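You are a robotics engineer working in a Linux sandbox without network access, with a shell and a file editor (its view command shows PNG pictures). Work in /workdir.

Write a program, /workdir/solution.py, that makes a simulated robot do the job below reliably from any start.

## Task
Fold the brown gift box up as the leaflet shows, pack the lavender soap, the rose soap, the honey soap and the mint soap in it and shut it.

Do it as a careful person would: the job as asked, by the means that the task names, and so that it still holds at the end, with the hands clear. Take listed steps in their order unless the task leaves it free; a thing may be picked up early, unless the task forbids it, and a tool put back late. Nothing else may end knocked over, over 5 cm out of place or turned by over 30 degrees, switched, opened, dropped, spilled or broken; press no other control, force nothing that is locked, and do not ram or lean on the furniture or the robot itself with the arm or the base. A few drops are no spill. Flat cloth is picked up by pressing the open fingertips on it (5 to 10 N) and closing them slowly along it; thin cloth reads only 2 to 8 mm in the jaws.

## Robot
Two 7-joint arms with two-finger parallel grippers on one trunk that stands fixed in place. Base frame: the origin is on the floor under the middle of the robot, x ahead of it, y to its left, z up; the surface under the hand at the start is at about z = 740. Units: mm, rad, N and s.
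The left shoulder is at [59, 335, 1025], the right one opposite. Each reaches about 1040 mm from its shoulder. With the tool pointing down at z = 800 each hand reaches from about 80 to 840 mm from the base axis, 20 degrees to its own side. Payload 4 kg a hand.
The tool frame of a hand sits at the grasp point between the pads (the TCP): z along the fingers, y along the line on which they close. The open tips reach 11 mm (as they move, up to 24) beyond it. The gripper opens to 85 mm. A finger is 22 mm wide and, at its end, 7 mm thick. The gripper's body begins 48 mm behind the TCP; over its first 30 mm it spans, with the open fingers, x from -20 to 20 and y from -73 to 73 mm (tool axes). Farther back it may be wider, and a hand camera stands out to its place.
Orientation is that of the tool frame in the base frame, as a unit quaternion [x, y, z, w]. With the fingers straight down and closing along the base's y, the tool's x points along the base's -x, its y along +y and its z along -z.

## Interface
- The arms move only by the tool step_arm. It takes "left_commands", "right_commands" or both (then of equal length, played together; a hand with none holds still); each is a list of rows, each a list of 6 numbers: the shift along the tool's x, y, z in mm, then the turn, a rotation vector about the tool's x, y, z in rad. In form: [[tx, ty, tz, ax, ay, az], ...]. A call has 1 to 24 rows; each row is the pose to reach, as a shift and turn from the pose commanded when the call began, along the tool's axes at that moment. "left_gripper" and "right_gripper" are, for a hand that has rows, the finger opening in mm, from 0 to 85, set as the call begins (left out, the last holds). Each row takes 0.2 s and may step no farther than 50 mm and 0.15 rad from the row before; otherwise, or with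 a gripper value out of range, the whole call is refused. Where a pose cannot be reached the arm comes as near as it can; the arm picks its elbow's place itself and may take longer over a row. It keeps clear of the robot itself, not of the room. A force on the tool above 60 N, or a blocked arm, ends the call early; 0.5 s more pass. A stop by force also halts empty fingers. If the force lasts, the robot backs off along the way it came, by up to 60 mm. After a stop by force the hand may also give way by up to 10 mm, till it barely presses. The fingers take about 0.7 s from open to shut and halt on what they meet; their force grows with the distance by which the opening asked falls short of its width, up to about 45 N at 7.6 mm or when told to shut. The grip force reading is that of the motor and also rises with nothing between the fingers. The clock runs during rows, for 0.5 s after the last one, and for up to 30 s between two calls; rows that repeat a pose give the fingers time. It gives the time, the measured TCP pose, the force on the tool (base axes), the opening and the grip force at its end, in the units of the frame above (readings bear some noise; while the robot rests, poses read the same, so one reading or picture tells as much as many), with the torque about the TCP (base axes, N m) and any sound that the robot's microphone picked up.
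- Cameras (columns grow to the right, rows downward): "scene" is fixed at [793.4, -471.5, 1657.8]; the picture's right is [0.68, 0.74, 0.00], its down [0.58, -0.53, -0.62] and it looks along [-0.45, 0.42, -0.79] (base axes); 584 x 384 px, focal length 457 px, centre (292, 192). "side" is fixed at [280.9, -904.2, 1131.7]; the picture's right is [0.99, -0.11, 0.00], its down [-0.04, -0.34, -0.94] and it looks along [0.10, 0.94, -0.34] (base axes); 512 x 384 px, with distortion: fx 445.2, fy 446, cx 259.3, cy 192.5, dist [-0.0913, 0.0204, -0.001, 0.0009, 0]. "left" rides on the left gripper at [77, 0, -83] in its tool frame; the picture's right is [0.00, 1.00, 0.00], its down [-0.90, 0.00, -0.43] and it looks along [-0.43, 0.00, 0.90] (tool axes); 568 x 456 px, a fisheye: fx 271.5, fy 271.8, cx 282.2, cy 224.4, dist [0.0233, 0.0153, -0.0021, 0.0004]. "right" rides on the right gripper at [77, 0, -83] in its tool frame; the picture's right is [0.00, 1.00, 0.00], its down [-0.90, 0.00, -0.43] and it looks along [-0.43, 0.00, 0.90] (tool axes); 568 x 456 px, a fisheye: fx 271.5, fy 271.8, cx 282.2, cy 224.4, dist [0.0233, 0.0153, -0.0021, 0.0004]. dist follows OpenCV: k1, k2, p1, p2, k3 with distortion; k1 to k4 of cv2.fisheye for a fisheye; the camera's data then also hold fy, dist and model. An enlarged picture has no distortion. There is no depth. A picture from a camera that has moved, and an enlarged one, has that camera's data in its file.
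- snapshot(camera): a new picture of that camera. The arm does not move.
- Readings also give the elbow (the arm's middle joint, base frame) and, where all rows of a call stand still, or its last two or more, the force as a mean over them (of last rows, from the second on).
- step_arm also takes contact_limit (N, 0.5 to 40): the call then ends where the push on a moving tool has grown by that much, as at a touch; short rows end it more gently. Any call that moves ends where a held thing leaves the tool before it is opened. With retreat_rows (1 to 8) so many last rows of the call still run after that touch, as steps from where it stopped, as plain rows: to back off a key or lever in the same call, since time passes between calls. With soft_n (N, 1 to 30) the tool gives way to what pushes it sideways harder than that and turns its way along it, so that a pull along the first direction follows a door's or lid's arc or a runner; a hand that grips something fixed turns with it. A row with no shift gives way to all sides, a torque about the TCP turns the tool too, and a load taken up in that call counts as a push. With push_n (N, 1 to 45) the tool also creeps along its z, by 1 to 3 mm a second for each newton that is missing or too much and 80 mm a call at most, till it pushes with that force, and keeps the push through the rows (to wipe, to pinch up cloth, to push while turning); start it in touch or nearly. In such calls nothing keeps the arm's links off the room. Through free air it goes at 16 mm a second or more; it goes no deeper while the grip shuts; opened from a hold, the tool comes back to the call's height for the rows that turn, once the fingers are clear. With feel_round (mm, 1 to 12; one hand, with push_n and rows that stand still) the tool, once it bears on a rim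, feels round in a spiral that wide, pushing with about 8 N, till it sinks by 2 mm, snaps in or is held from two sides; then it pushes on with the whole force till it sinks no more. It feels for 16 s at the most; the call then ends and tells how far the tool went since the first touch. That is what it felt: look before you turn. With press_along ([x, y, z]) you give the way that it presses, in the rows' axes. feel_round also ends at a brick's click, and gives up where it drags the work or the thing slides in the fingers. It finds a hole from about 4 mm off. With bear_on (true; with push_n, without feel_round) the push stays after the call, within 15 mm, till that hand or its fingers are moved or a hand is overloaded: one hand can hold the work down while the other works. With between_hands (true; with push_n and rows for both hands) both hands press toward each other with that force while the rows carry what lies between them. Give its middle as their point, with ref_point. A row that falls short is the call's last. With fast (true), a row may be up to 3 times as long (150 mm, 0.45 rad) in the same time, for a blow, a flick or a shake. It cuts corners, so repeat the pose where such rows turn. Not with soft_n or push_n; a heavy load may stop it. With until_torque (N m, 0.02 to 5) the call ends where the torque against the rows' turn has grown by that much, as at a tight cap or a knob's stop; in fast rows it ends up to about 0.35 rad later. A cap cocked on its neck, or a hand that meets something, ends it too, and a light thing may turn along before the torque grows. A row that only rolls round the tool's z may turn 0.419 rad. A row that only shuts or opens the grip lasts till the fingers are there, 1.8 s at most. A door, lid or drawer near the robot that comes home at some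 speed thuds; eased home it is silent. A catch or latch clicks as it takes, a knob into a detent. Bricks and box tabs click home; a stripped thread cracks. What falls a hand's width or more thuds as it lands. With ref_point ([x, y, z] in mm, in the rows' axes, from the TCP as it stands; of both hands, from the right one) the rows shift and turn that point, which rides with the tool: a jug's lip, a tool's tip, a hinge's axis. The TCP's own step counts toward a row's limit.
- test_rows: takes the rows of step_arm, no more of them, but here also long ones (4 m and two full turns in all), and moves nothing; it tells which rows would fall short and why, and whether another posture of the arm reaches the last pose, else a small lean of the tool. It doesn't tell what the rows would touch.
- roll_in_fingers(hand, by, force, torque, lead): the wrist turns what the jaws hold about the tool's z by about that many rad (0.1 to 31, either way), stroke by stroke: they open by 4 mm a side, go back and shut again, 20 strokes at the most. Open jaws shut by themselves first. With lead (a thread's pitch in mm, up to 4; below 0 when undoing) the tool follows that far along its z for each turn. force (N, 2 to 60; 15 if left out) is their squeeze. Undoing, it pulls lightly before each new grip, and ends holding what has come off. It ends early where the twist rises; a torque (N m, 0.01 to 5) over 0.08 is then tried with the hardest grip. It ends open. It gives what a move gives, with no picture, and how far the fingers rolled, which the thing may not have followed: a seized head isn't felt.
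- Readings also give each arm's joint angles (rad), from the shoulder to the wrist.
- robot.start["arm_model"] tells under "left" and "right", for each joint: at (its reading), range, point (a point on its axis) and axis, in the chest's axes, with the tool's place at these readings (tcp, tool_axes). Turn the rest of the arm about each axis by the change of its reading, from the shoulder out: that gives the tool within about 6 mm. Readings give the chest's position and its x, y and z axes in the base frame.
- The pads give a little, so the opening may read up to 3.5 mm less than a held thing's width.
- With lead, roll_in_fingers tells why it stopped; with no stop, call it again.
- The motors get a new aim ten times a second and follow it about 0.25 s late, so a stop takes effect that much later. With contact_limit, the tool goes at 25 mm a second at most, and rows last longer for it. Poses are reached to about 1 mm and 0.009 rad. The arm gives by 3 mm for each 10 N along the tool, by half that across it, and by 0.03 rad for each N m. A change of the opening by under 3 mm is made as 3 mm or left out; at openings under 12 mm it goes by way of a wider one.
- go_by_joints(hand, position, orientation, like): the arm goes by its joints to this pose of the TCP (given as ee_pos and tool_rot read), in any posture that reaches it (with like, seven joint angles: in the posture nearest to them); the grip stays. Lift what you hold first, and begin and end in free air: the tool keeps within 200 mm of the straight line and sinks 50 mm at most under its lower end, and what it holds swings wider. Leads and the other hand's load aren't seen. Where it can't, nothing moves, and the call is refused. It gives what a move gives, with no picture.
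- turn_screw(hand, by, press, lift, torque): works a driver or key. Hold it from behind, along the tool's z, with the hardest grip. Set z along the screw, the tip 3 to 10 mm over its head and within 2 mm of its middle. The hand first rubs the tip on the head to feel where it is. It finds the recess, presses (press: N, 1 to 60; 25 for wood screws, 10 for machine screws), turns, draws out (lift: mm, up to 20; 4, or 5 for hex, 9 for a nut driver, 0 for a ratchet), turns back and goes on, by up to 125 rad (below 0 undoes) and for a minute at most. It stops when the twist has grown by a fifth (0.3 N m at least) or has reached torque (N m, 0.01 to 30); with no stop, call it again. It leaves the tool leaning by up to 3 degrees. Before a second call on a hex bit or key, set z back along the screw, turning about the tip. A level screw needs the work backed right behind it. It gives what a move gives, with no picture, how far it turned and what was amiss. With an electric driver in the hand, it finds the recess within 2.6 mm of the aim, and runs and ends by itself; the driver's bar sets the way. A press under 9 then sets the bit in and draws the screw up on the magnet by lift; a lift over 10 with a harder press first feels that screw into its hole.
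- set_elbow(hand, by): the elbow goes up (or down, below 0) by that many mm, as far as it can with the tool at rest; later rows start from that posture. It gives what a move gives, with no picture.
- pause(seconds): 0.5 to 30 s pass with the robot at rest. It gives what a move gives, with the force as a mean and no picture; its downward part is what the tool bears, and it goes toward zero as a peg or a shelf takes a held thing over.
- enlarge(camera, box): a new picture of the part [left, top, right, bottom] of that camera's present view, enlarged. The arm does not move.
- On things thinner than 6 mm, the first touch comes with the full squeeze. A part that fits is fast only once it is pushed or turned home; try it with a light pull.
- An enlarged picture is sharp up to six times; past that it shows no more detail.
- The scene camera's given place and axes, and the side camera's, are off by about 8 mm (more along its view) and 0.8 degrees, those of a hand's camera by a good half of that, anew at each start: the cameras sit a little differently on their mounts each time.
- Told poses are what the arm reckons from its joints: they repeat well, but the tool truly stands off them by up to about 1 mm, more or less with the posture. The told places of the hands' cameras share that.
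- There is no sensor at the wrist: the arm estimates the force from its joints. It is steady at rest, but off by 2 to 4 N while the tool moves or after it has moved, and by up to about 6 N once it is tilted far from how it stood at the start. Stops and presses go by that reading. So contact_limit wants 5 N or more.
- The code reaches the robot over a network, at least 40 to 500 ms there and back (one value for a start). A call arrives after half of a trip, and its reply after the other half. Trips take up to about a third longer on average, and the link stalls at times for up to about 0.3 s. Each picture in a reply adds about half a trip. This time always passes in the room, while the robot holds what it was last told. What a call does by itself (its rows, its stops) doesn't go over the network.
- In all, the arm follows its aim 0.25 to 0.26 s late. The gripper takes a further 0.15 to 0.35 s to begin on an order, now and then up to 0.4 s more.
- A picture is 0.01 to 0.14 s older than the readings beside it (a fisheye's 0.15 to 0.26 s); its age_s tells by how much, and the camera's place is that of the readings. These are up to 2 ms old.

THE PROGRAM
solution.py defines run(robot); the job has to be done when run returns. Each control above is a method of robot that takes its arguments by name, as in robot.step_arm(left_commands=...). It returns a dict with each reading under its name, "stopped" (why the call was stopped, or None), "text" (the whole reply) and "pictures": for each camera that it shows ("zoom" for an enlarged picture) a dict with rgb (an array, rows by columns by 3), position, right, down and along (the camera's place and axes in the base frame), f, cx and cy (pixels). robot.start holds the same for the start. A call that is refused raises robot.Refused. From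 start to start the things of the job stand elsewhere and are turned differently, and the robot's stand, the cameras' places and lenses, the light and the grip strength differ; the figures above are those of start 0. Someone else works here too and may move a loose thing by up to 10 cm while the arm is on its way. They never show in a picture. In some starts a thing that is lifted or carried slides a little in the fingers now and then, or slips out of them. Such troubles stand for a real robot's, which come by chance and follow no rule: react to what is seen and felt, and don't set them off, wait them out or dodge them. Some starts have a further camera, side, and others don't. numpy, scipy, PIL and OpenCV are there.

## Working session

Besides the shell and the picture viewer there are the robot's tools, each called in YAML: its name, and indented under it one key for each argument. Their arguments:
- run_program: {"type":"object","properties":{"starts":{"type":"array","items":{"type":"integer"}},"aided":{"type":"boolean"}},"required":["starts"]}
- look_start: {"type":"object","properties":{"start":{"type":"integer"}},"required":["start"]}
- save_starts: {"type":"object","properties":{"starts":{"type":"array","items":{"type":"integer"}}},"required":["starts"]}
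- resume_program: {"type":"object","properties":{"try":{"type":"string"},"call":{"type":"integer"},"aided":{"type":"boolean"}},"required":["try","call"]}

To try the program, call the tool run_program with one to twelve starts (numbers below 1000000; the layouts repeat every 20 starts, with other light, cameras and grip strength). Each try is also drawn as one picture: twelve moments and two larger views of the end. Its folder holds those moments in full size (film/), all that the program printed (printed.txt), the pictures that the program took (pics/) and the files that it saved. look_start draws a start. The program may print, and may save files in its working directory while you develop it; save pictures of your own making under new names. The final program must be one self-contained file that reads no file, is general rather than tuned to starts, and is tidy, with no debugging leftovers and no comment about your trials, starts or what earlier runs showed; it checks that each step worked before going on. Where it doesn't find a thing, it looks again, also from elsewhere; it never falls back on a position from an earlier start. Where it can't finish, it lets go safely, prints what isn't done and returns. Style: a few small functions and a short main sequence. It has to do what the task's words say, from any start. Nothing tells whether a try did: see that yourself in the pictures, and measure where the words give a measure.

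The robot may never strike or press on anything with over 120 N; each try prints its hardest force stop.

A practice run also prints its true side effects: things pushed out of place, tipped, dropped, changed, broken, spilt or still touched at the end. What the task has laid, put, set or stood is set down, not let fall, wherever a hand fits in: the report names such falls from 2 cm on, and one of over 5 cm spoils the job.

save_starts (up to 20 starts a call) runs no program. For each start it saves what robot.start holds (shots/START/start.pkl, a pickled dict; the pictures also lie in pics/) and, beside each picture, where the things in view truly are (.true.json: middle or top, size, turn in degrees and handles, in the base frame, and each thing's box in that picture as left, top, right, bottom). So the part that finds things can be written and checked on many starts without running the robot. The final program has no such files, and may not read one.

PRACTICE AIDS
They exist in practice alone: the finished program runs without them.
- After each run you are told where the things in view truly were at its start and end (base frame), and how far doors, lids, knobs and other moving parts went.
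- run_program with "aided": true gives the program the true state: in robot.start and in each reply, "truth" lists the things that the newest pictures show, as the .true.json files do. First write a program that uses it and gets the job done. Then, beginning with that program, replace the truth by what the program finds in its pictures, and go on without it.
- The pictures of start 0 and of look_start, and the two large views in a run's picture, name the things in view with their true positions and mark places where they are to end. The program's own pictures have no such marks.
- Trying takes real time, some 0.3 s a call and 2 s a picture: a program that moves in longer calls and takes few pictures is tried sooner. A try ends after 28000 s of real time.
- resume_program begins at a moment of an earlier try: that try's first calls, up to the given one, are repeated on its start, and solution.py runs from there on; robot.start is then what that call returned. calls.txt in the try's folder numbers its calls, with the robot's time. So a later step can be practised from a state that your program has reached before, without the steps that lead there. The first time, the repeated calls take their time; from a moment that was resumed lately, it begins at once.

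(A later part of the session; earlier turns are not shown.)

View /workdir/pics/scenes0.png

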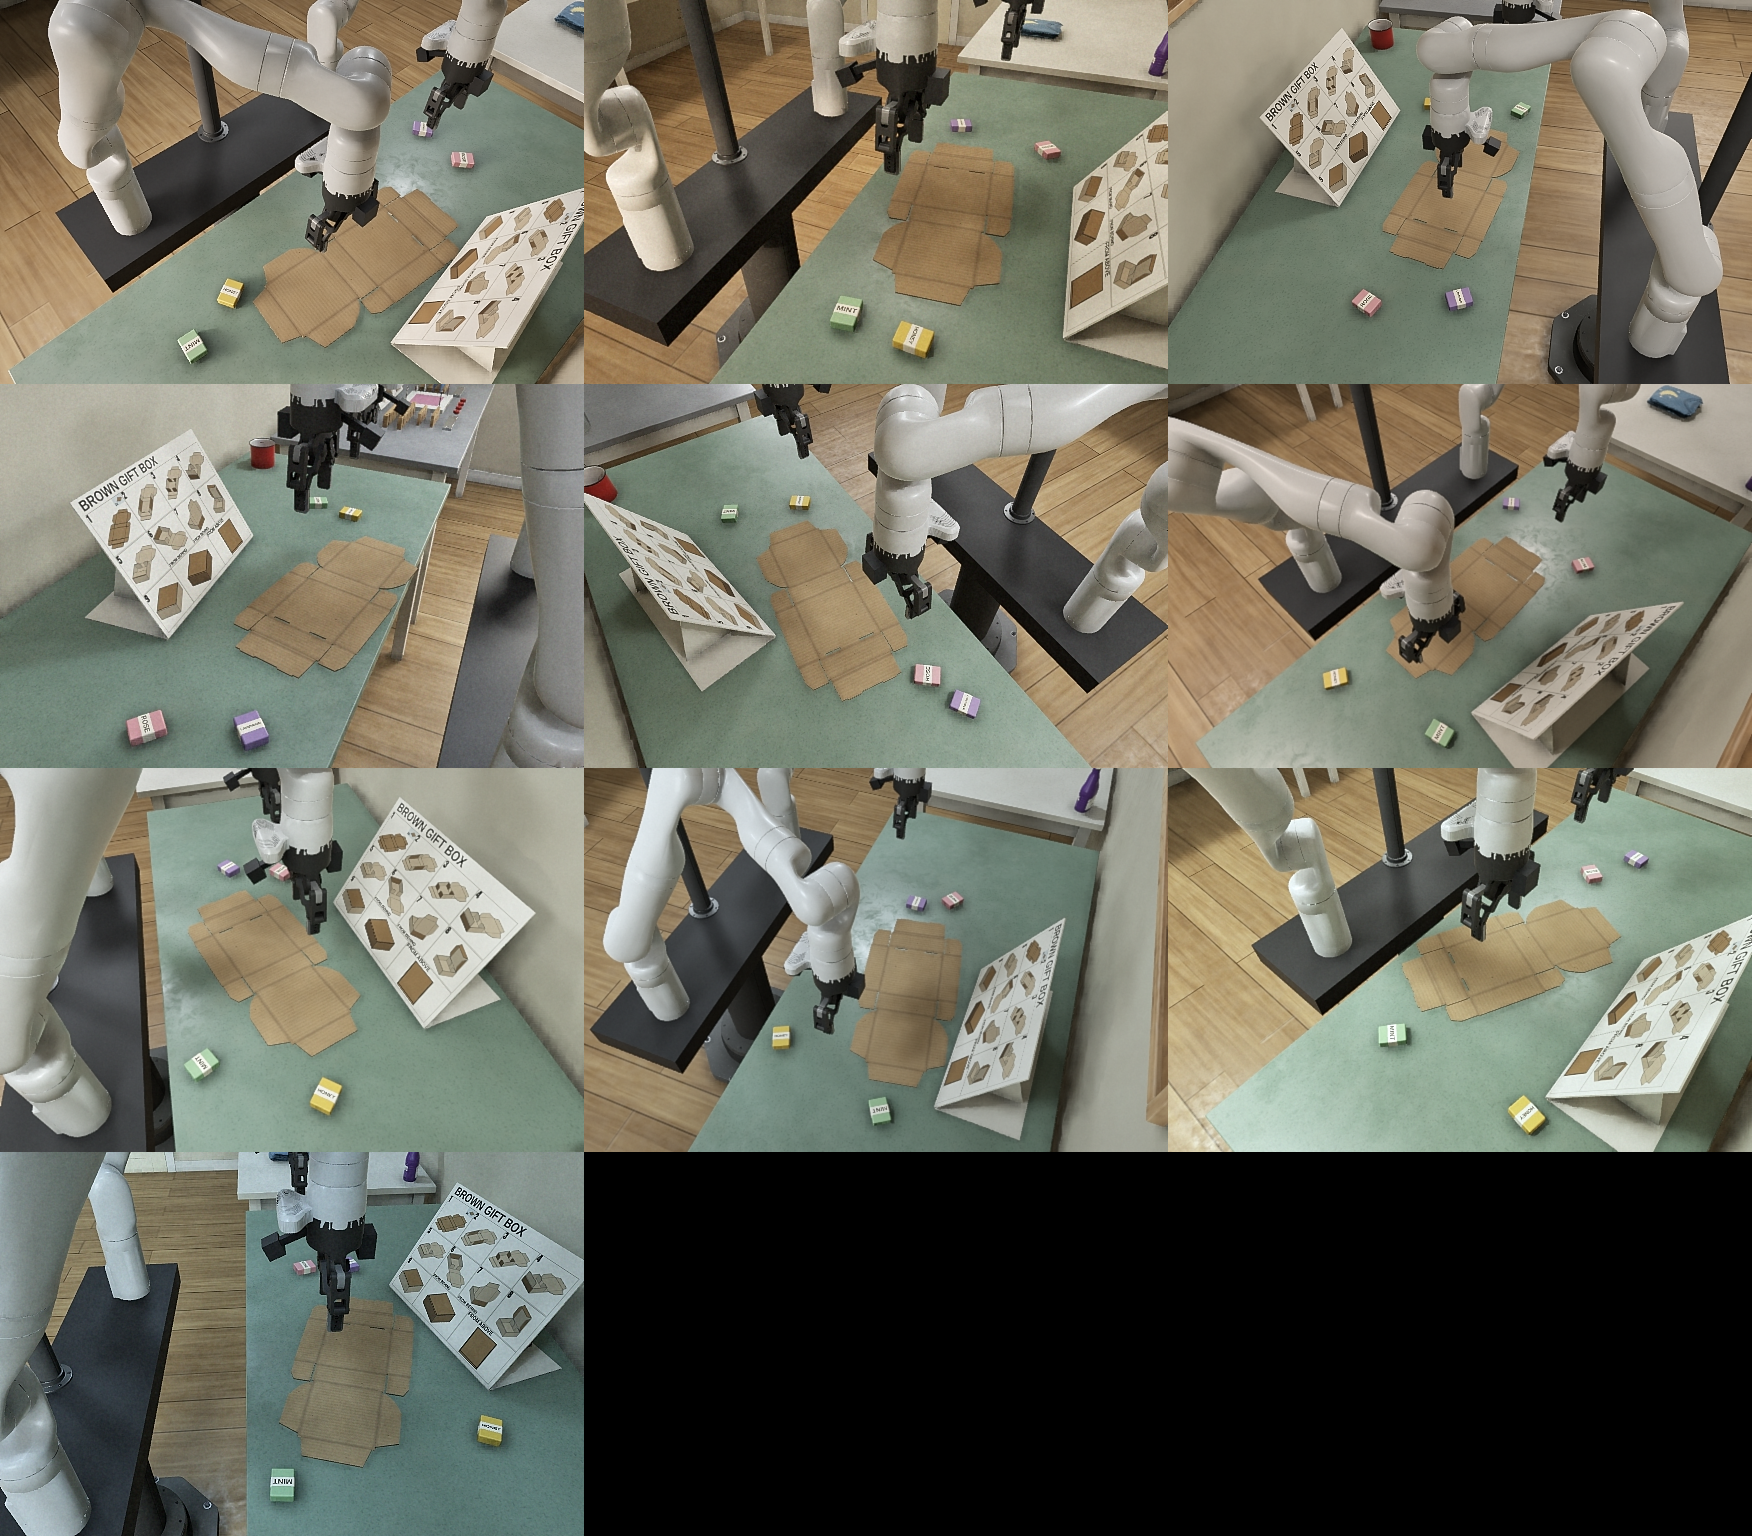

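View /workdir/pics/scenes1.png

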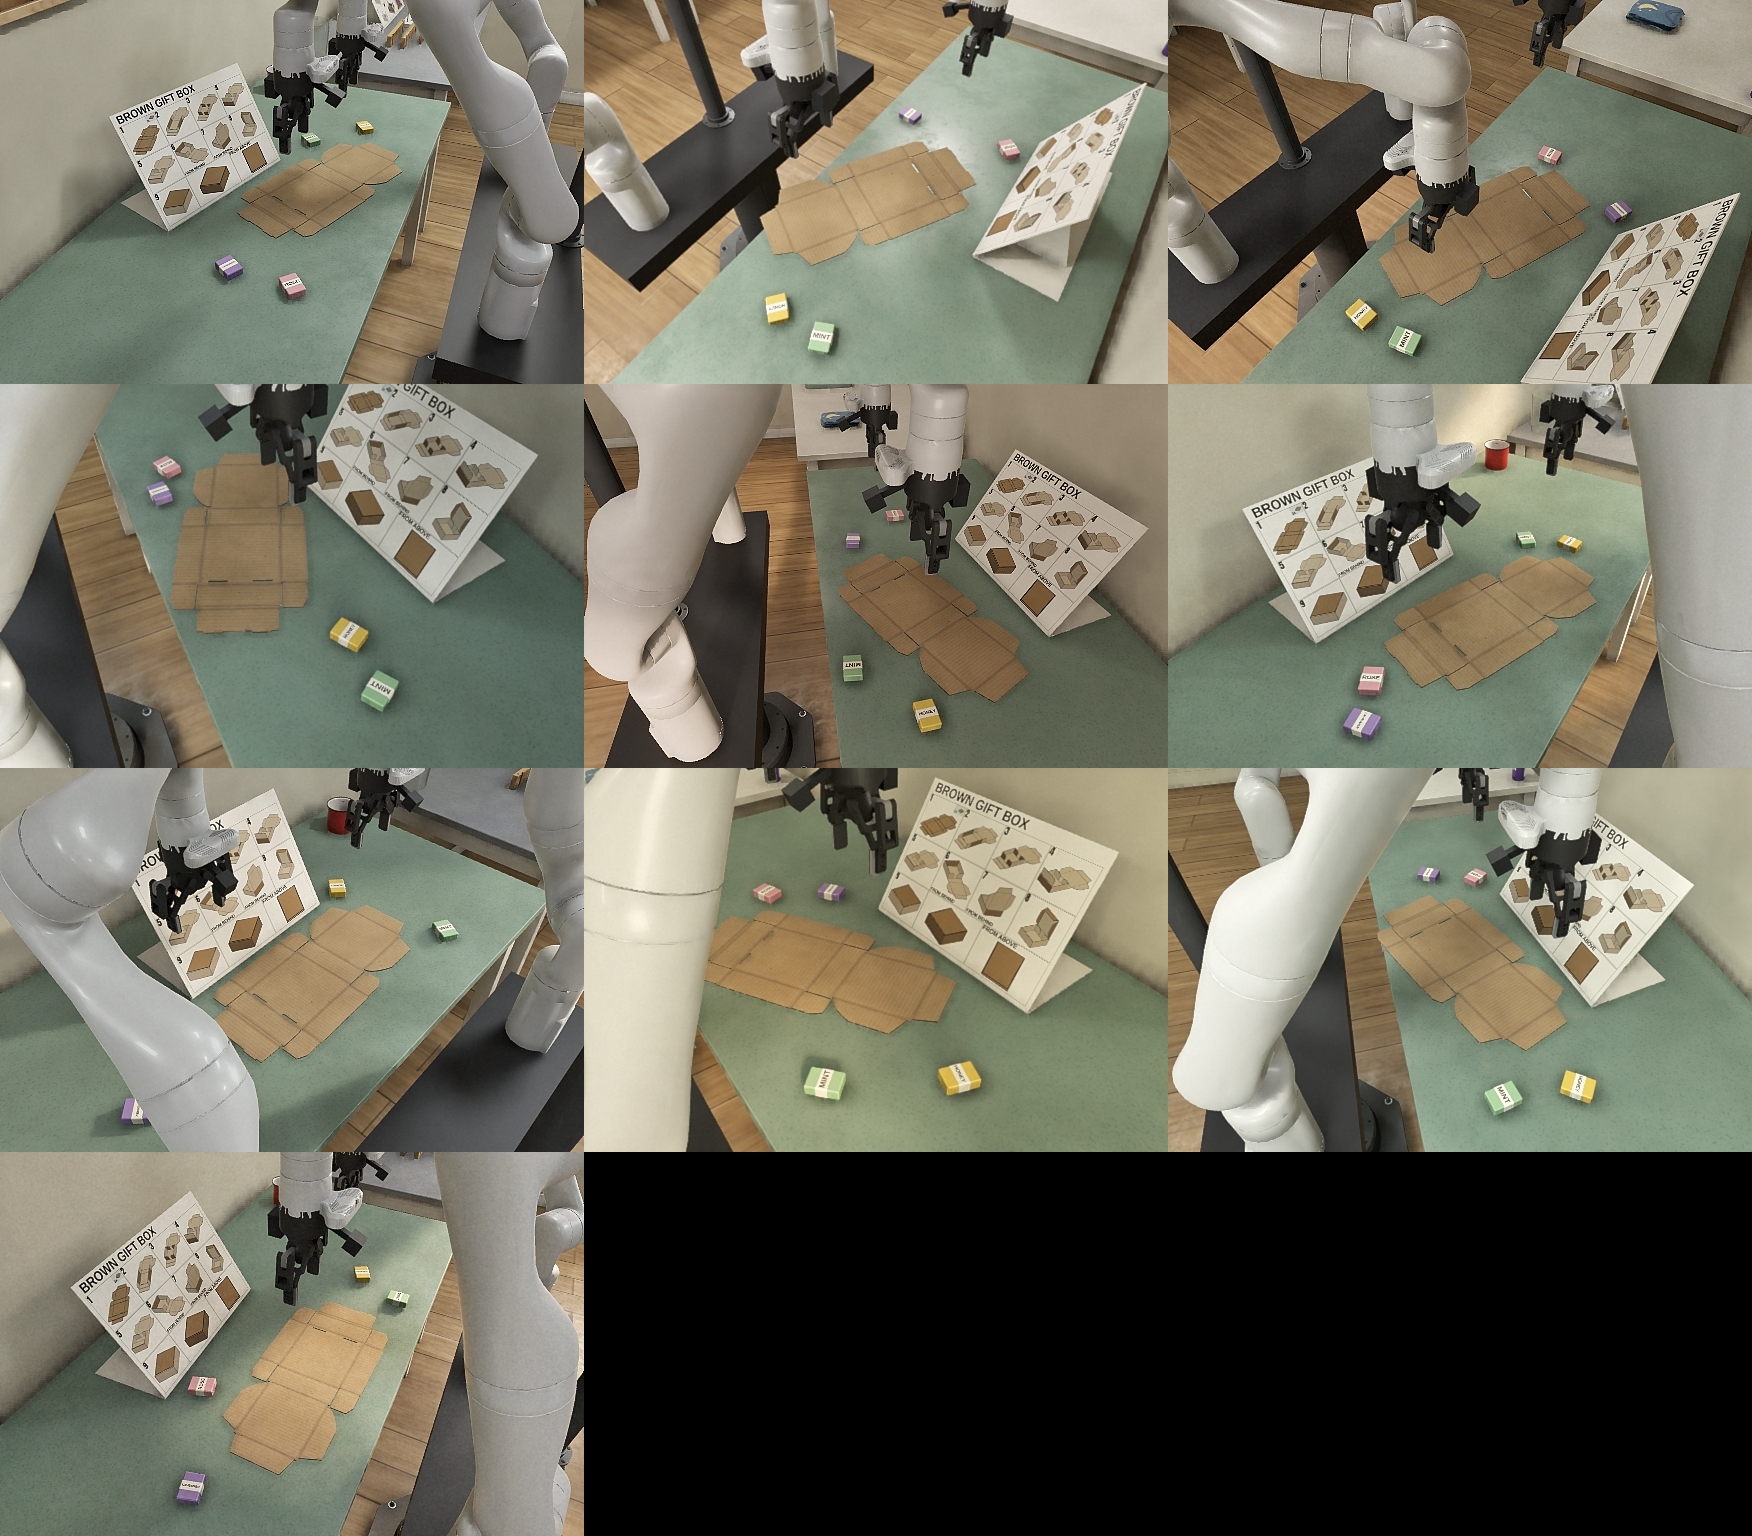

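```bash
cd /workdir; cat > solution.py <<'EOF'
import numpy as np
from PIL import Image
def run(robot):
    print(robot.start.get('truth'))
    for i,b in enumerate([[290,5,430,125],[400,40,545,170],[285,100,420,220],[370,140,510,255]]):
        r=robot.enlarge(camera='scene',box=b)
        Image.fromarray(r['pictures']['zoom']['rgb']).save(f'leaf{i}.png')
        print(r['text'], r['pictures']['zoom']['rgb'].shape)
    print([m for m in dir(robot) if not m.startswith('_')])
EOF
```

```text
(no output)
```

run_program:
  starts: [17]
  aided: true

```text
start 17: the program ran to its end; ended at 1 s after 4 calls; force stops 0; side effects: none; picture: runs/002_start17/film.png
truly, at the start (base frame, mm): brown gift box middle [426.0, 122.0, 741.0], turned -149.0 degrees; lavender soap middle [615.0, 269.0, 749.0], turned 124.0 degrees; brown gift box inside top [427.0, 121.0, 743.0], turned -149.0 degrees; rose soap middle [492.0, 351.0, 749.0], turned -71.0 degrees; honey soap middle [493.0, -303.0, 749.0], turned 162.0 degrees; mint soap middle [321.0, -193.0, 749.0], turned -48.0 degrees; brown gift box left front ear middle [458.0, 267.0, 741.0], turned to -0.0 degrees (shut 90.0, open 0.0); brown gift box right lid wing middle [458.0, -107.0, 741.0], turned to 0.0 degrees (shut 90.0, open 0.0); brown gift box right back ear middle [394.0, -22.0, 741.0], turned to 0.0 degrees (shut 90.0, open 0.0); brown gift box lid middle [534.0, -57.0, 741.0], turned to 0.0 degrees (shut 90.0, open 0.0); brown gift box left side middle [514.0, 175.0, 741.0], turned to -0.0 degrees (shut 90.0, open 0.0); brown gift box lid flap middle [585.0, -140.0, 741.0], turned to 0.0 degrees (shut 90.0, open 0.0); brown gift box back wall middle [482.0, 30.0, 741.0], turned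 to -0.0 degrees (shut 90.0, open 0.0); brown gift box wall top middle [356.0, 239.0, 741.0], turned to -0.0 degrees (shut 90.0, open 0.0); brown gift box inner wall middle [341.0, 263.0, 741.0], turned to 0.0 degrees (shut 90.0, open 0.0); brown gift box front wall middle [371.0, 214.0, 741.0], turned to -0.0 degrees (shut 90.0, open 0.0)
truly, at the end (base frame, mm): brown gift box middle [426.0, 122.0, 741.0], turned -149.0 degrees; lavender soap middle [615.0, 269.0, 749.0], turned 124.0 degrees; brown gift box inside top [427.0, 121.0, 743.0], turned -149.0 degrees; rose soap middle [492.0, 351.0, 749.0], turned -71.0 degrees; honey soap middle [493.0, -303.0, 749.0], turned 162.0 degrees; mint soap middle [321.0, -193.0, 749.0], turned -48.0 degrees; brown gift box left front ear middle [458.0, 267.0, 741.0], turned to -0.0 degrees (shut 90.0, open 0.0); brown gift box right lid wing middle [458.0, -107.0, 741.0], turned to 0.0 degrees (shut 90.0, open 0.0); brown gift box right back ear middle [394.0, -22.0, 741.0], turned to 0.0 degrees (shut 90.0, open 0.0); brown gift box lid middle [534.0, -57.0, 741.0], turned to 0.0 degrees (shut 90.0, open 0.0); brown gift box left side middle [514.0, 175.0, 741.0], turned to -0.0 degrees (shut 90.0, open 0.0); brown gift box lid flap middle [585.0, -140.0, 741.0], turned to 0.0 degrees (shut 90.0, open 0.0); brown gift box back wall middle [482.0, 30.0, 741.0], turned to -0.0 degrees (shut 90.0, open 0.0); brown gift box wall top middle [356.0, 239.0, 741.0], turned to -0.0 degrees (shut 90.0, open 0.0); brown gift box inner wall middle [341.0, 263.0, 741.0], turned to 0.0 degrees (shut 90.0, open 0.0); brown gift box front wall middle [371.0, 214.0, 741.0], turned to -0.0 degrees (shut 90.0, open 0.0)
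truly, parts that move: brown gift box left front ear turns from 90 (shut) to 0 (open) degrees: -0 at the start, -0 to -0 on the way, -0 at the end; brown gift box right lid wing turns from 90 (shut) to 0 (open) degrees: 0 at the start, 0 to 0 on the way, 0 at the end; brown gift box right back ear turns from 90 (shut) to 0 (open) degrees: 0 at the start, 0 to 0 on the way, 0 at the end; brown gift box lid turns from 90 (shut) to 0 (open) degrees: 0 at the start, 0 to 0 on the way, 0 at the end; brown gift box left side turns from 90 (shut) to 0 (open) degrees: -0 at the start, -0 to -0 on the way, -0 at the end; brown gift box lid flap turns from 90 (shut) to 0 (open) degrees: 0 at the start, 0 to 0 on the way, 0 at the end; brown gift box back wall turns from 90 (shut) to 0 (open) degrees: -0 at the start, -0 to -0 on the way, -0 at the end; brown gift box wall top turns from 90 (shut) to 0 (open) degrees: -0 at the start, -0 to -0 on the way, -0 at the end
: 0, 'foot_top_z': [740.0, 759.0]}, {'name': 'mint soap', 'centre': [321.0, -193.0, 749.0], 'size': [55.0, 40.0, 19.0], 'yaw': -48.0, 'tilt': 0, 'foot_top_z': [740.0, 759.0]}, {'name': 'brown gift box left front ear', 'centre': [458.0, 267.0, 741.0], 'handles': [[438.0, 281.0, 741.0]], 'moves': 'turns', 'axis': [0.86, 0.52, 0.0], 'pivot': [474.0, 242.0, 741.0], 'now': -0.0, 'shut_open': [90.0, 0.0]}, {'name': 'brown gift box right lid wing', 'centre': [458.0, -107.0, 741.0], 'handles': [[451.0, -125.0, 741.0]], 'moves': 'turns', 'axis': [-0.52, 0.86, 0.0], 'pivot': [473.0, -94.0, 741.0], 'now': 0.0, 'shut_open': [90.0, 0.0]}, {'name': 'brown gift box right back ear', 'centre': [394.0, -22.0, 741.0], 'handles': [[409.0, -39.0, 741.0]], 'moves': 'turns', 'axis': [-0.86, -0.52, 0.0], 'pivot': [379.0, 2.0, 741.0], 'now':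 0.0, 'shut_open': [90.0, 0.0]}, {'name': 'brown gift box lid', 'centre': [534.0, -57.0, 741.0], 'moves': 'turns', 'axis': [-0.86, -0.52, 0.0], 'pivot': [495.0, 9.0, 741.0], 'now': 0.0, 'shut_open': [90.0, 0.0]}, {'name': 'brown gift box left side', 'centre': [514.0, 175.0, 741.0], 'moves': 'turns', 'axis': [0.52, -0.86, 0.0], 'pivot': [492.0, 162.0, 741.0], 'now': -0.0, 'shut_open': [90.0, 0.0]}, {'name': 'brown gift box lid flap', 'centre': [585.0, -140.0, 741.0], 'handles': [[592.0, -152.0, 741.0]], 'moves': 'turns', 'axis': [-0.86, -0.52, 0.0], 'pivot': [574.0, -122.0, 741.0], 'now': 0.0, 'shut_open': [90.0, 0.0]}, {'name': 'brown gift box back wall', 'centre': [482.0, 30.0, 741.0], 'moves': 'turns', 'axis': [-0.86, -0.52, 0.0], 'pivot': [468.0, 52.0, 741.0], 'now': -0.0, 'shut_open': [90.0, 0.0]}, {'name': 'brown gift box wall top', 'centre': [356.0, 239.0, 741.0], 'moves': 'turns', 'axis': [0.86, 0.52, 0.0], 'pivot': [358.0, 236.0, 741.0], 'now': -0.0, 'shut_open': [90.0, 0.0]}, {'name': 'brown gift box inner wall', 'centre': [341.0, 263.0, 741.0], 'handles': [[332.0, 278.0, 741.0]], 'moves': 'turns', 'axis': [0.86, 0.52, 0.0], 'pivot': [354.0, 241.0, 741.0], 'now': 0.0, 'shut_open': [90.0, 0.0]}, {'name': 'brown gift box front wall', 'centre': [371.0, 214.0, 741.0], 'moves': 'turns', 'axis': [0.86, 0.52, 0.0], 'pivot': [384.0, 192.0, 741.0], 'now': -0.0, 'shut_open': [90.0, 0.0]}]
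3.20 times; it has an f, cx and cy of its own (384, 584, 3)
2.95 times; it has an f, cx and cy of its own (384, 584, 3)
3.20 times; it has an f, cx and cy of its own (384, 584, 3)
3.34 times; it has an f, cx and cy of its own (384, 584, 3)
['Refused', 'start']
```

```bash
cd /workdir; ls -R runs; python3 -c "
from PIL import Image
import glob
fs=sorted(glob.glob('runs/002_start17/**/leaf*.png',recursive=True))
W=Image.new('RGB',(584*2,384*2))
for i,f in enumerate(fs): W.paste(Image.open(f),(584*(i%2),384*(i//2)))
W.resize((1752,1152),Image.LANCZOS).save('pics/leaf.png')
"
```

```text
runs:
002_start17

runs/002_start17:
calls.txt
film
film.png
leaf0.png
leaf1.png
leaf2.png
leaf3.png
pics
printed.txt
solution.py

runs/002_start17/film:
00_0s.png
01_0s.png
02_0s.png
03_0s.png
04_0s.png
05_0s.png
06_1s.png
07_1s.png
08_1s.png
09_1s.png
10_1s.png
11_1s.png

runs/002_start17/pics:
000_left.json
000_left.png
000_right.json
000_right.png
000_scene.json
000_scene.png
000_side.json
000_side.png
001_zoom.json
001_zoom.png
002_zoom.json
002_zoom.png
003_zoom.json
003_zoom.png
004_zoom.json
004_zoom.png
```

View /workdir/pics/leaf.png

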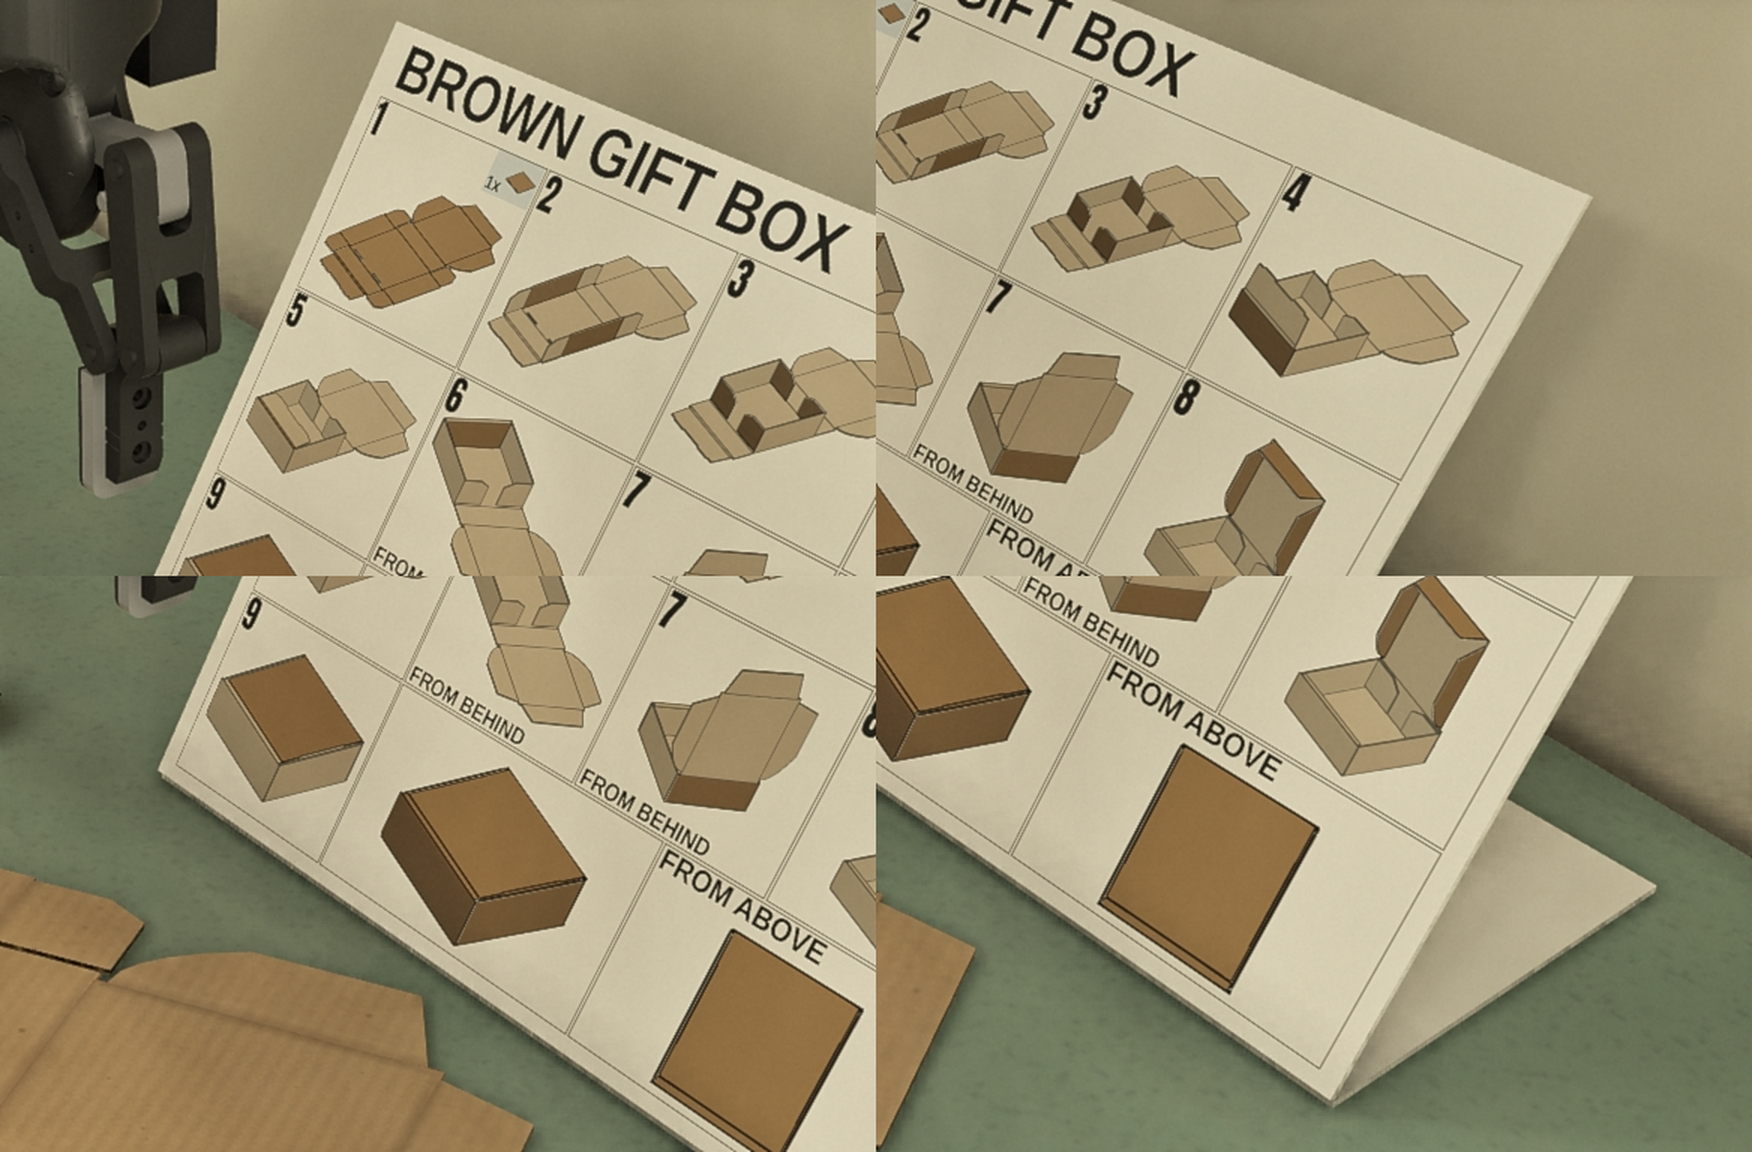

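```bash
cd /workdir; mkdir -p dev; cat > dev/geom.py <<'EOF'
import json,glob,pickle,numpy as np
from collections import defaultdict
acc=defaultdict(lambda: defaultdict(list))
for s in range(20):
    d={}
    for f in sorted(glob.glob(f'shots/{s}/pics/*.true.json')):
        for t in json.load(open(f))['things']: d[t['name']]=t
    b=d['brown gift box']; c=np.array(b['centre']); a=np.radians(b['yaw'])
    R=np.array([[np.cos(a),-np.sin(a),0],[np.sin(a),np.cos(a),0],[0,0,1]])
    for n,t in d.items():
        if 'pivot' in t:
            acc[n]['c'].append(R.T@(np.array(t['centre'])-c)); acc[n]['p'].append(R.T@(np.array(t['pivot'])-c)); acc[n]['a'].append(R.T@np.array(t['axis']))
            if 'handles' in t: acc[n]['h'].append(R.T@(np.array(t['handles'][0])-c))
            acc[n]['so'].append(t['shut_open'])
        if 'top' in t: acc[n]['c'].append(R.T@(np.array(t['top'])-c))
for n,v in acc.items():
    print(n, len(v['c']), {k:np.round(np.mean(x,0),1).tolist() for k,x in v.items()}, 'sd',np.round(np.std(v['c'],0),1))
EOF
python3 dev/geom.py; cat runs/002_start17/calls.txt; cat runs/002_start17/pics/001_zoom.json
```

```text
brown gift box inside 20 {'c': [0.0, 1.4, 2.0]} sd [0.5 0.5 0. ]
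brown gift box lid 20 {'c': [0.0, 209.1, 0.0], 'p': [0.0, 132.5, 0.0], 'a': [1.0, 0.0, 0.0], 'so': [90.0, 0.0]} sd [1.1 0.3 0. ]
brown gift box left lid wing 16 {'c': [-91.7, 212.4, 0.0], 'p': [-71.9, 209.2, 0.0], 'a': [-0.0, 1.0, 0.0], 'h': [-107.0, 224.2, 0.0], 'so': [90.0, 0.0]} sd [1.3 0.6 0. ]
brown gift box back wall 15 {'c': [0.1, 107.2, 0.0], 'p': [0.2, 81.5, 0.0], 'a': [1.0, 0.0, 0.0], 'so': [90.0, 0.0]} sd [0.9 0.3 0. ]
brown gift box left back ear 12 {'c': [-102.0, 106.8, 0.0], 'p': [-102.5, 78.2, 0.0], 'a': [1.0, -0.0, 0.0], 'h': [-91.6, 128.6, 0.0], 'so': [90.0, 0.0]} sd [0.7 0.6 0. ]
brown gift box lid flap 16 {'c': [-0.2, 306.4, 0.0], 'p': [-0.1, 285.6, 0.0], 'a': [1.0, 0.0, 0.0], 'h': [-0.1, 320.3, 0.0], 'so': [90.0, 0.0]} sd [1.7 0.4 0. ]
brown gift box right lid wing 16 {'c': [91.5, 212.4, 0.0], 'p': [72.0, 209.3, 0.0], 'a': [0.0, -1.0, 0.0], 'h': [106.7, 224.2, 0.0], 'so': [90.0, 0.0]} sd [1.2 0.6 0. ]
brown gift box inner wall 18 {'c': [0.1, -164.8, 0.0], 'p': [0.1, -139.6, 0.0], 'a': [-1.0, -0.0, 0.0], 'h': [0.1, -181.9, 0.0], 'so': [90.0, 0.0]} sd [0.8 0.3 0. ]
brown gift box wall top 19 {'c': [0.2, -136.2, 0.0], 'p': [-0.0, -132.8, 0.0], 'a': [-1.0, -0.0, 0.0], 'so': [90.0, 0.0]} sd [0.7 0.4 0. ]
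brown gift box right back ear 7 {'c': [101.9, 106.7, 0.0], 'p': [102.7, 78.1, 0.0], 'a': [1.0, 0.0, 0.0], 'h': [97.6, 128.8, 0.0], 'so': [90.0, 0.0]} sd [0.6 0.4 0. ]
brown gift box front wall 18 {'c': [0.0, -107.5, 0.0], 'p': [0.1, -81.7, 0.0], 'a': [-1.0, -0.0, 0.0], 'so': [90.0, 0.0]} sd [0.5 0.5 0. ]
brown gift box left front ear 11 {'c': [-102.1, -107.6, 0.0], 'p': [-102.8, -78.2, 0.0], 'a': [-1.0, -0.0, 0.0], 'h': [-91.9, -130.4, 0.0], 'so': [90.0, 0.0]} sd [0.6 0.4 0. ]
brown gift box right front ear 15 {'c': [102.0, -107.7, 0.0], 'p': [102.7, -78.4, 0.0], 'a': [-1.0, -0.0, 0.0], 'h': [97.8, -130.3, 0.0], 'so': [90.0, 0.0]} sd [0.5 0.5 0. ]
brown gift box left side 9 {'c': [-102.2, 0.1, 0.0], 'p': [-76.6, 0.0, 0.0], 'a': [0.0, 1.0, 0.0], 'so': [90.0, 0.0]} sd [0.6 0.5 0. ]
brown gift box right side 7 {'c': [102.2, -0.4, 0.0], 'p': [76.3, -0.1, 0.0], 'a': [-0.0, -1.0, 0.0], 'so': [90.0, 0.0]} sd [0.4 0.5 0. ]
1 0.1 s enlarge
2 0.3 s enlarge
3 0.6 s enlarge
4 0.8 s enlarge
{"position": [110.5, -636.8, 1372.4], "right": [0.8205, -0.5716, 0.0], "down": [-0.3609, -0.518, -0.7755], "along": [0.4433, 0.6363, -0.6314], "f": 1688.1, "cx": 74.4, "cy": 598.4, "age_s": 0.115}
```

```bash
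cd /workdir; cat > dev/lib.py <<'EOF'
import numpy as np, cv2, pickle
from PIL import Image
from scipy.spatial.transform import Rotation as Rot, Slerp
np.set_printoptions(precision=1, suppress=True, linewidth=200)
def V(*a): return np.array(a,float)
def unit(v): v=np.asarray(v,float); return v/np.linalg.norm(v)
def rz(deg): return Rot.from_euler('z',deg,degrees=True).as_matrix()
def rot(axis,deg): return Rot.from_rotvec(unit(axis)*np.radians(deg)).as_matrix()
DOWN=np.diag([-1.,1,-1])
class Bot:
    def __init__(s,robot):
        s.r=robot; s.last=robot.start; s.cmd={}; s.truth={}; s.n=0
        s.take(robot.start)
        for h in('left','right'): s.cmd[h]=s.pose(h)
    def take(s,rep):
        if 'left_ee_pos' in rep: s.last=rep
        for t in rep.get('truth') or []: s.truth[t['name'].replace('brown gift box ','')]=t
        return rep
    def pose(s,h): return np.array(s.last[h+'_ee_pos']),Rot.from_quat(s.last[h+'_tool_rot']).as_matrix()
    def force(s,h): return np.array(s.last[h+'_ft_force'])
    def dense(s,h,way,step,turn):
        out=[]; p0,R0=s.cmd[h]
        for p,R in way:
            p=np.asarray(p,float); R=R0 if R is None else R
            rv=Rot.from_matrix(R0.T@R).as_rotvec()
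            n=max(1,int(np.ceil(max(np.linalg.norm(p-p0)/step,np.linalg.norm(rv)/turn)-1e-6)))
            for k in range(1,n+1): out.append((p0+(p-p0)*k/n,R0@Rot.from_rotvec(rv*k/n).as_matrix()))
            p0,R0=p,R
        return out
    def rows(s,h,poses):
        p0,R0=s.cmd[h]
        return [list(map(float,np.r_[R0.T@(p-p0),Rot.from_matrix(R0.T@R).as_rotvec()])) for p,R in poses]
    def move(s,left=None,right=None,step=40,turn=0.14,grip=None,**kw):
        ways={h:s.dense(h,w,step,turn) for h,w in(('left',left),('right',right)) if w is not None}
        n=max(map(len,ways.values()))
        for w in ways.values(): w+= [w[-1]]*(n-len(w))
        for i in range(0,n,24):
            a=dict(kw)
            for h,w in ways.items():
                a[h+'_commands']=s.rows(h,w[i:i+24])
                g=grip.get(h) if isinstance(grip,dict) else grip
                if g is not None and i==0: a[h+'_gripper']=float(g)
            rep=s.take(s.r.step_arm(**a)); s.n+=1
            for h,w in ways.items():
                s.cmd[h]=s.pose(h) if rep['stopped'] or 'push_n' in kw else w[i:i+24][-1]
            if rep['stopped']: print('STOP',rep['stopped']); break
        return rep
    def go(s,h,way,**kw): return s.move(**{h:way},**kw)
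    def snap(s,cam,name=None):
        rep=s.take(s.r.snapshot(camera=cam)); return rep['pictures'][cam]
    def zoom(s,cam,box,name=None):
        rep=s.take(s.r.enlarge(camera=cam,box=[int(b) for b in box])); p=rep['pictures']['zoom']
        if name: Image.fromarray(p['rgb']).save(name+'.png')
        return p
    def frame(s):
        t=s.truth['brown gift box']; return V(t['centre'][0],t['centre'][1],740),rz(t['yaw'])
    def angles(s): return {k:t['now'] for k,t in s.truth.items() if 'now' in t}
EOF
cat > dev/e1.py <<'EOF'
def run(robot):
    b=Bot(robot); c,B=b.frame()
    rep=b.move(left=[(V(450,400,1000),DOWN)],grip=0)
    print(rep['text']); print(list(rep['pictures']), [t['name'] for t in rep.get('truth',[])])
    R=rot([0,1,0],25.5)@DOWN
    for i,y in enumerate([-110,0,110,220]):
        cam=c+B@V(0,y,260)
        rep=b.go('right',[(cam-R@V(77,0,-83),R)])
        print(b.pose('right')[0]-b.cmd['right'][0])
        p=b.zoom('right',[120,90,444,350],f'top{i}')
        pickle.dump(p,open(f'top{i}.pkl','wb'))
    b.go('right',[(V(480,-100,800),DOWN)],grip=0)
    b.zoom('side',[200,50,420,215],'grip_closed')
    b.go('right',[(V(480,-100,800),rz(-90)@DOWN)],grip=0)
    b.zoom('side',[200,50,420,215],'grip_closed2')
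    b.snap('side');b.snap('scene')
EOF
cat dev/lib.py dev/e1.py > solution.py; python3 -c "import mujoco" ; python3 -c "import matplotlib; print(matplotlib.__version__)"; python3 -c "import cv2,scipy;print(cv2.__version__,scipy.__version__)"
```

```text
4.12.0 1.16.1Traceback (most recent call last):
  File "<string>", line 1, in <module>
    import matplotlib; print(matplotlib.__version__)
    ^^^^^^^^^^^^^^^^^
ModuleNotFoundError: No module named 'matplotlib'
```

run_program:
  starts: [0]
  aided: true

```text
start 0: the program ran to its end; ended at 18 s after 15 calls; force stops 0; side effects: none; picture: runs/003_start0/film.png
truly, at the start (base frame, mm): brown gift box middle [520.0, 71.0, 741.0], turned 173.0 degrees; lavender soap middle [348.0, 447.0, 749.0], turned -146.0 degrees; brown gift box inside top [520.0, 69.0, 743.0], turned 173.0 degrees; rose soap middle [494.0, 432.0, 749.0], turned -138.0 degrees; honey soap middle [382.0, -273.0, 749.0], turned -62.0 degrees; mint soap middle [422.0, -401.0, 749.0], turned 173.0 degrees; brown gift box lid middle [496.0, -137.0, 741.0], turned to 0.0 degrees (shut 90.0, open 0.0); brown gift box left lid wing middle [586.0, -151.0, 741.0], turned to 0.0 degrees (shut 90.0, open 0.0); brown gift box back wall middle [507.0, -35.0, 741.0], turned to -0.0 degrees (shut 90.0, open 0.0); brown gift box left back ear middle [609.0, -47.0, 741.0], turned to 0.0 degrees (shut 90.0, open 0.0); brown gift box lid flap middle [484.0, -233.0, 741.0], turned to 0.0 degrees (shut 90.0, open 0.0); brown gift box right lid wing middle [404.0, -129.0, 741.0], turned to 0.0 degrees (shut 90.0, open 0.0); brown gift box inner wall middle [539.0, 235.0, 741.0], turned to 0.0 degrees (shut 90.0, open 0.0);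 brown gift box wall top middle [535.0, 206.0, 741.0], turned to -0.0 degrees (shut 90.0, open 0.0); brown gift box right back ear middle [406.0, -23.0, 741.0], turned to 0.0 degrees (shut 90.0, open 0.0); brown gift box front wall middle [532.0, 178.0, 741.0], turned to -0.0 degrees (shut 90.0, open 0.0)
truly, at the end (base frame, mm): brown gift box middle [520.0, 71.0, 741.0], turned 173.0 degrees; lavender soap middle [348.0, 447.0, 749.0], turned -146.0 degrees; brown gift box inside top [520.0, 69.0, 743.0], turned 173.0 degrees; rose soap middle [494.0, 432.0, 749.0], turned -138.0 degrees; honey soap middle [382.0, -273.0, 749.0], turned -62.0 degrees; mint soap middle [422.0, -401.0, 749.0], turned 173.0 degrees; brown gift box lid flap middle [484.0, -233.0, 741.0], turned to 0.0 degrees (shut 90.0, open 0.0); brown gift box lid middle [496.0, -137.0, 741.0], turned to 0.0 degrees (shut 90.0, open 0.0); brown gift box right lid wing middle [404.0, -129.0, 741.0], turned to 0.0 degrees (shut 90.0, open 0.0); brown gift box left lid wing middle [586.0, -151.0, 741.0], turned to 0.0 degrees (shut 90.0, open 0.0); brown gift box back wall middle [507.0, -35.0, 741.0], turned to -0.0 degrees (shut 90.0, open 0.0); brown gift box right back ear middle [406.0, -23.0, 741.0], turned to 0.0 degrees (shut 90.0, open 0.0); brown gift box left back ear middle [609.0, -47.0, 741.0], turned to 0.0 degrees (shut 90.0, open 0.0); brown gift box right side middle [418.0, 83.0, 741.0], turned to -0.0 degrees (shut 90.0, open 0.0); brown gift box left side middle [621.0, 59.0, 741.0], turned to -0.0 degrees (shut 90.0, open 0.0); brown gift box inner wall middle [539.0, 235.0, 741.0], turned to 0.0 degrees (shut 90.0, open 0.0)
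truly, parts that move: brown gift box lid turns from 90 (shut) to 0 (open) degrees: 0 at the start, 0 to 0 on the way, 0 at the end; brown gift box left lid wing turns from 90 (shut) to 0 (open) degrees: 0 at the start, 0 to 0 on the way, 0 at the end; brown gift box back wall turns from 90 (shut) to 0 (open) degrees: -0 at the start, -0 to -0 on the way, -0 at the end; brown gift box left back ear turns from 90 (shut) to 0 (open) degrees: 0 at the start, 0 to 0 on the way, 0 at the end; brown gift box lid flap turns from 90 (shut) to 0 (open) degrees: 0 at the start, 0 to 0 on the way, 0 at the end; brown gift box right lid wing turns from 90 (shut) to 0 (open) degrees: 0 at the start, 0 to 0 on the way, 0 at the end; brown gift box inner wall turns from 90 (shut) to 0 (open) degrees: 0 at the start, 0 to 0 on the way, 0 at the end; brown gift box wall top turns from 90 (shut) to 0 (open) degrees: -0 at the start, -0 to -0 on the way, -0 at the end
time: 1.6
left_ee_pos: [449.1, 400.0, 1000.3]
left_tool_rot: [0.0, 1.0, -0.002, 0.001]
left_ft_force: [0.6, 0.8, 2.0]
left_ft_torque: [0.02, 0.07, 0.06]
left_finger_gap: 0.0
left_grip_force: 36.8
left_joint angles: [-0.761, 0.349, -0.777, 1.698, 0.257, 1.199, 3.061]
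left_elbow: [156.1, 430.9, 1421.9]
right_ee_pos: [530.8, -115.9, 1006.8]
right_tool_rot: [0.0, 1.0, 0.0, 0.0]
right_ft_force: [1.1, -0.4, -0.2]
right_ft_torque: [0.03, 0.11, 0.02]
right_finger_gap: 85.2
right_grip_force: 0.0
right_joint angles: [0.108, 0.592, -0.572, 1.264, 0.314, 1.374, 2.478]
right_elbow: [291.1, -310.9, 1375.8]
left joints allow a turn about the tool's z of: [0.873, -6.283]
chest position: [0.1, 0.2, 1024.8]
chest axes: [[1.0, 0.0, 0.0], [0.0, 1.0, 0.0], [0.0, 0.0, 1.0]]
[] ['brown gift box', 'lavender soap', 'brown gift box inside', 'rose soap', 'honey soap', 'mint soap', 'brown gift box lid', 'brown gift box left lid wing', 'brown gift box back wall', 'brown gift box left back ear', 'brown gift box lid flap', 'brown gift box right lid wing', 'brown gift box right back ear', 'brown gift box inner wall', 'brown gift box left side', 'brown gift box right front ear']
[ -14.4 -106.3   40.2]
[ -13.8 -105.4   37.6]
[ -13.9 -105.7   35.8]
[ -13.7 -105.7   32. ]
```

```bash
cd /workdir; python3 -c "import mujoco; print(mujoco.__version__)"; cat runs/003_start0/calls.txt; cat > dev/tile.py <<'EOF'
import sys
from PIL import Image
out=sys.argv[1]; cols=int(sys.argv[2]); sc=float(sys.argv[3]); fs=sys.argv[4:]
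ims=[Image.open(f).convert('RGB') for f in fs]
w=max(i.width for i in ims); h=max(i.height for i in ims)
W=Image.new('RGB',(w*cols,h*((len(ims)+cols-1)//cols)))
for k,i in enumerate(ims): W.paste(i,(w*(k%cols),h*(k//cols)))
W.resize((int(W.width*sc),int(W.height*sc)),Image.LANCZOS).save(out)
EOF
python3 dev/tile.py pics/t.png 3 1 runs/003_start0/top?.png runs/003_start0/grip*.png
```

```text
3.10.0
1 1.6 s step_arm
2 4.5 s step_arm
3 4.6 s enlarge
4 7.3 s step_arm
5 7.4 s enlarge
6 8.9 s step_arm
7 9.0 s enlarge
8 11.2 s step_arm
9 11.3 s enlarge
10 13.2 s step_arm
11 13.3 s enlarge
12 17.3 s step_arm
13 17.4 s enlarge
14 17.7 s snapshot
15 17.9 s snapshot
```

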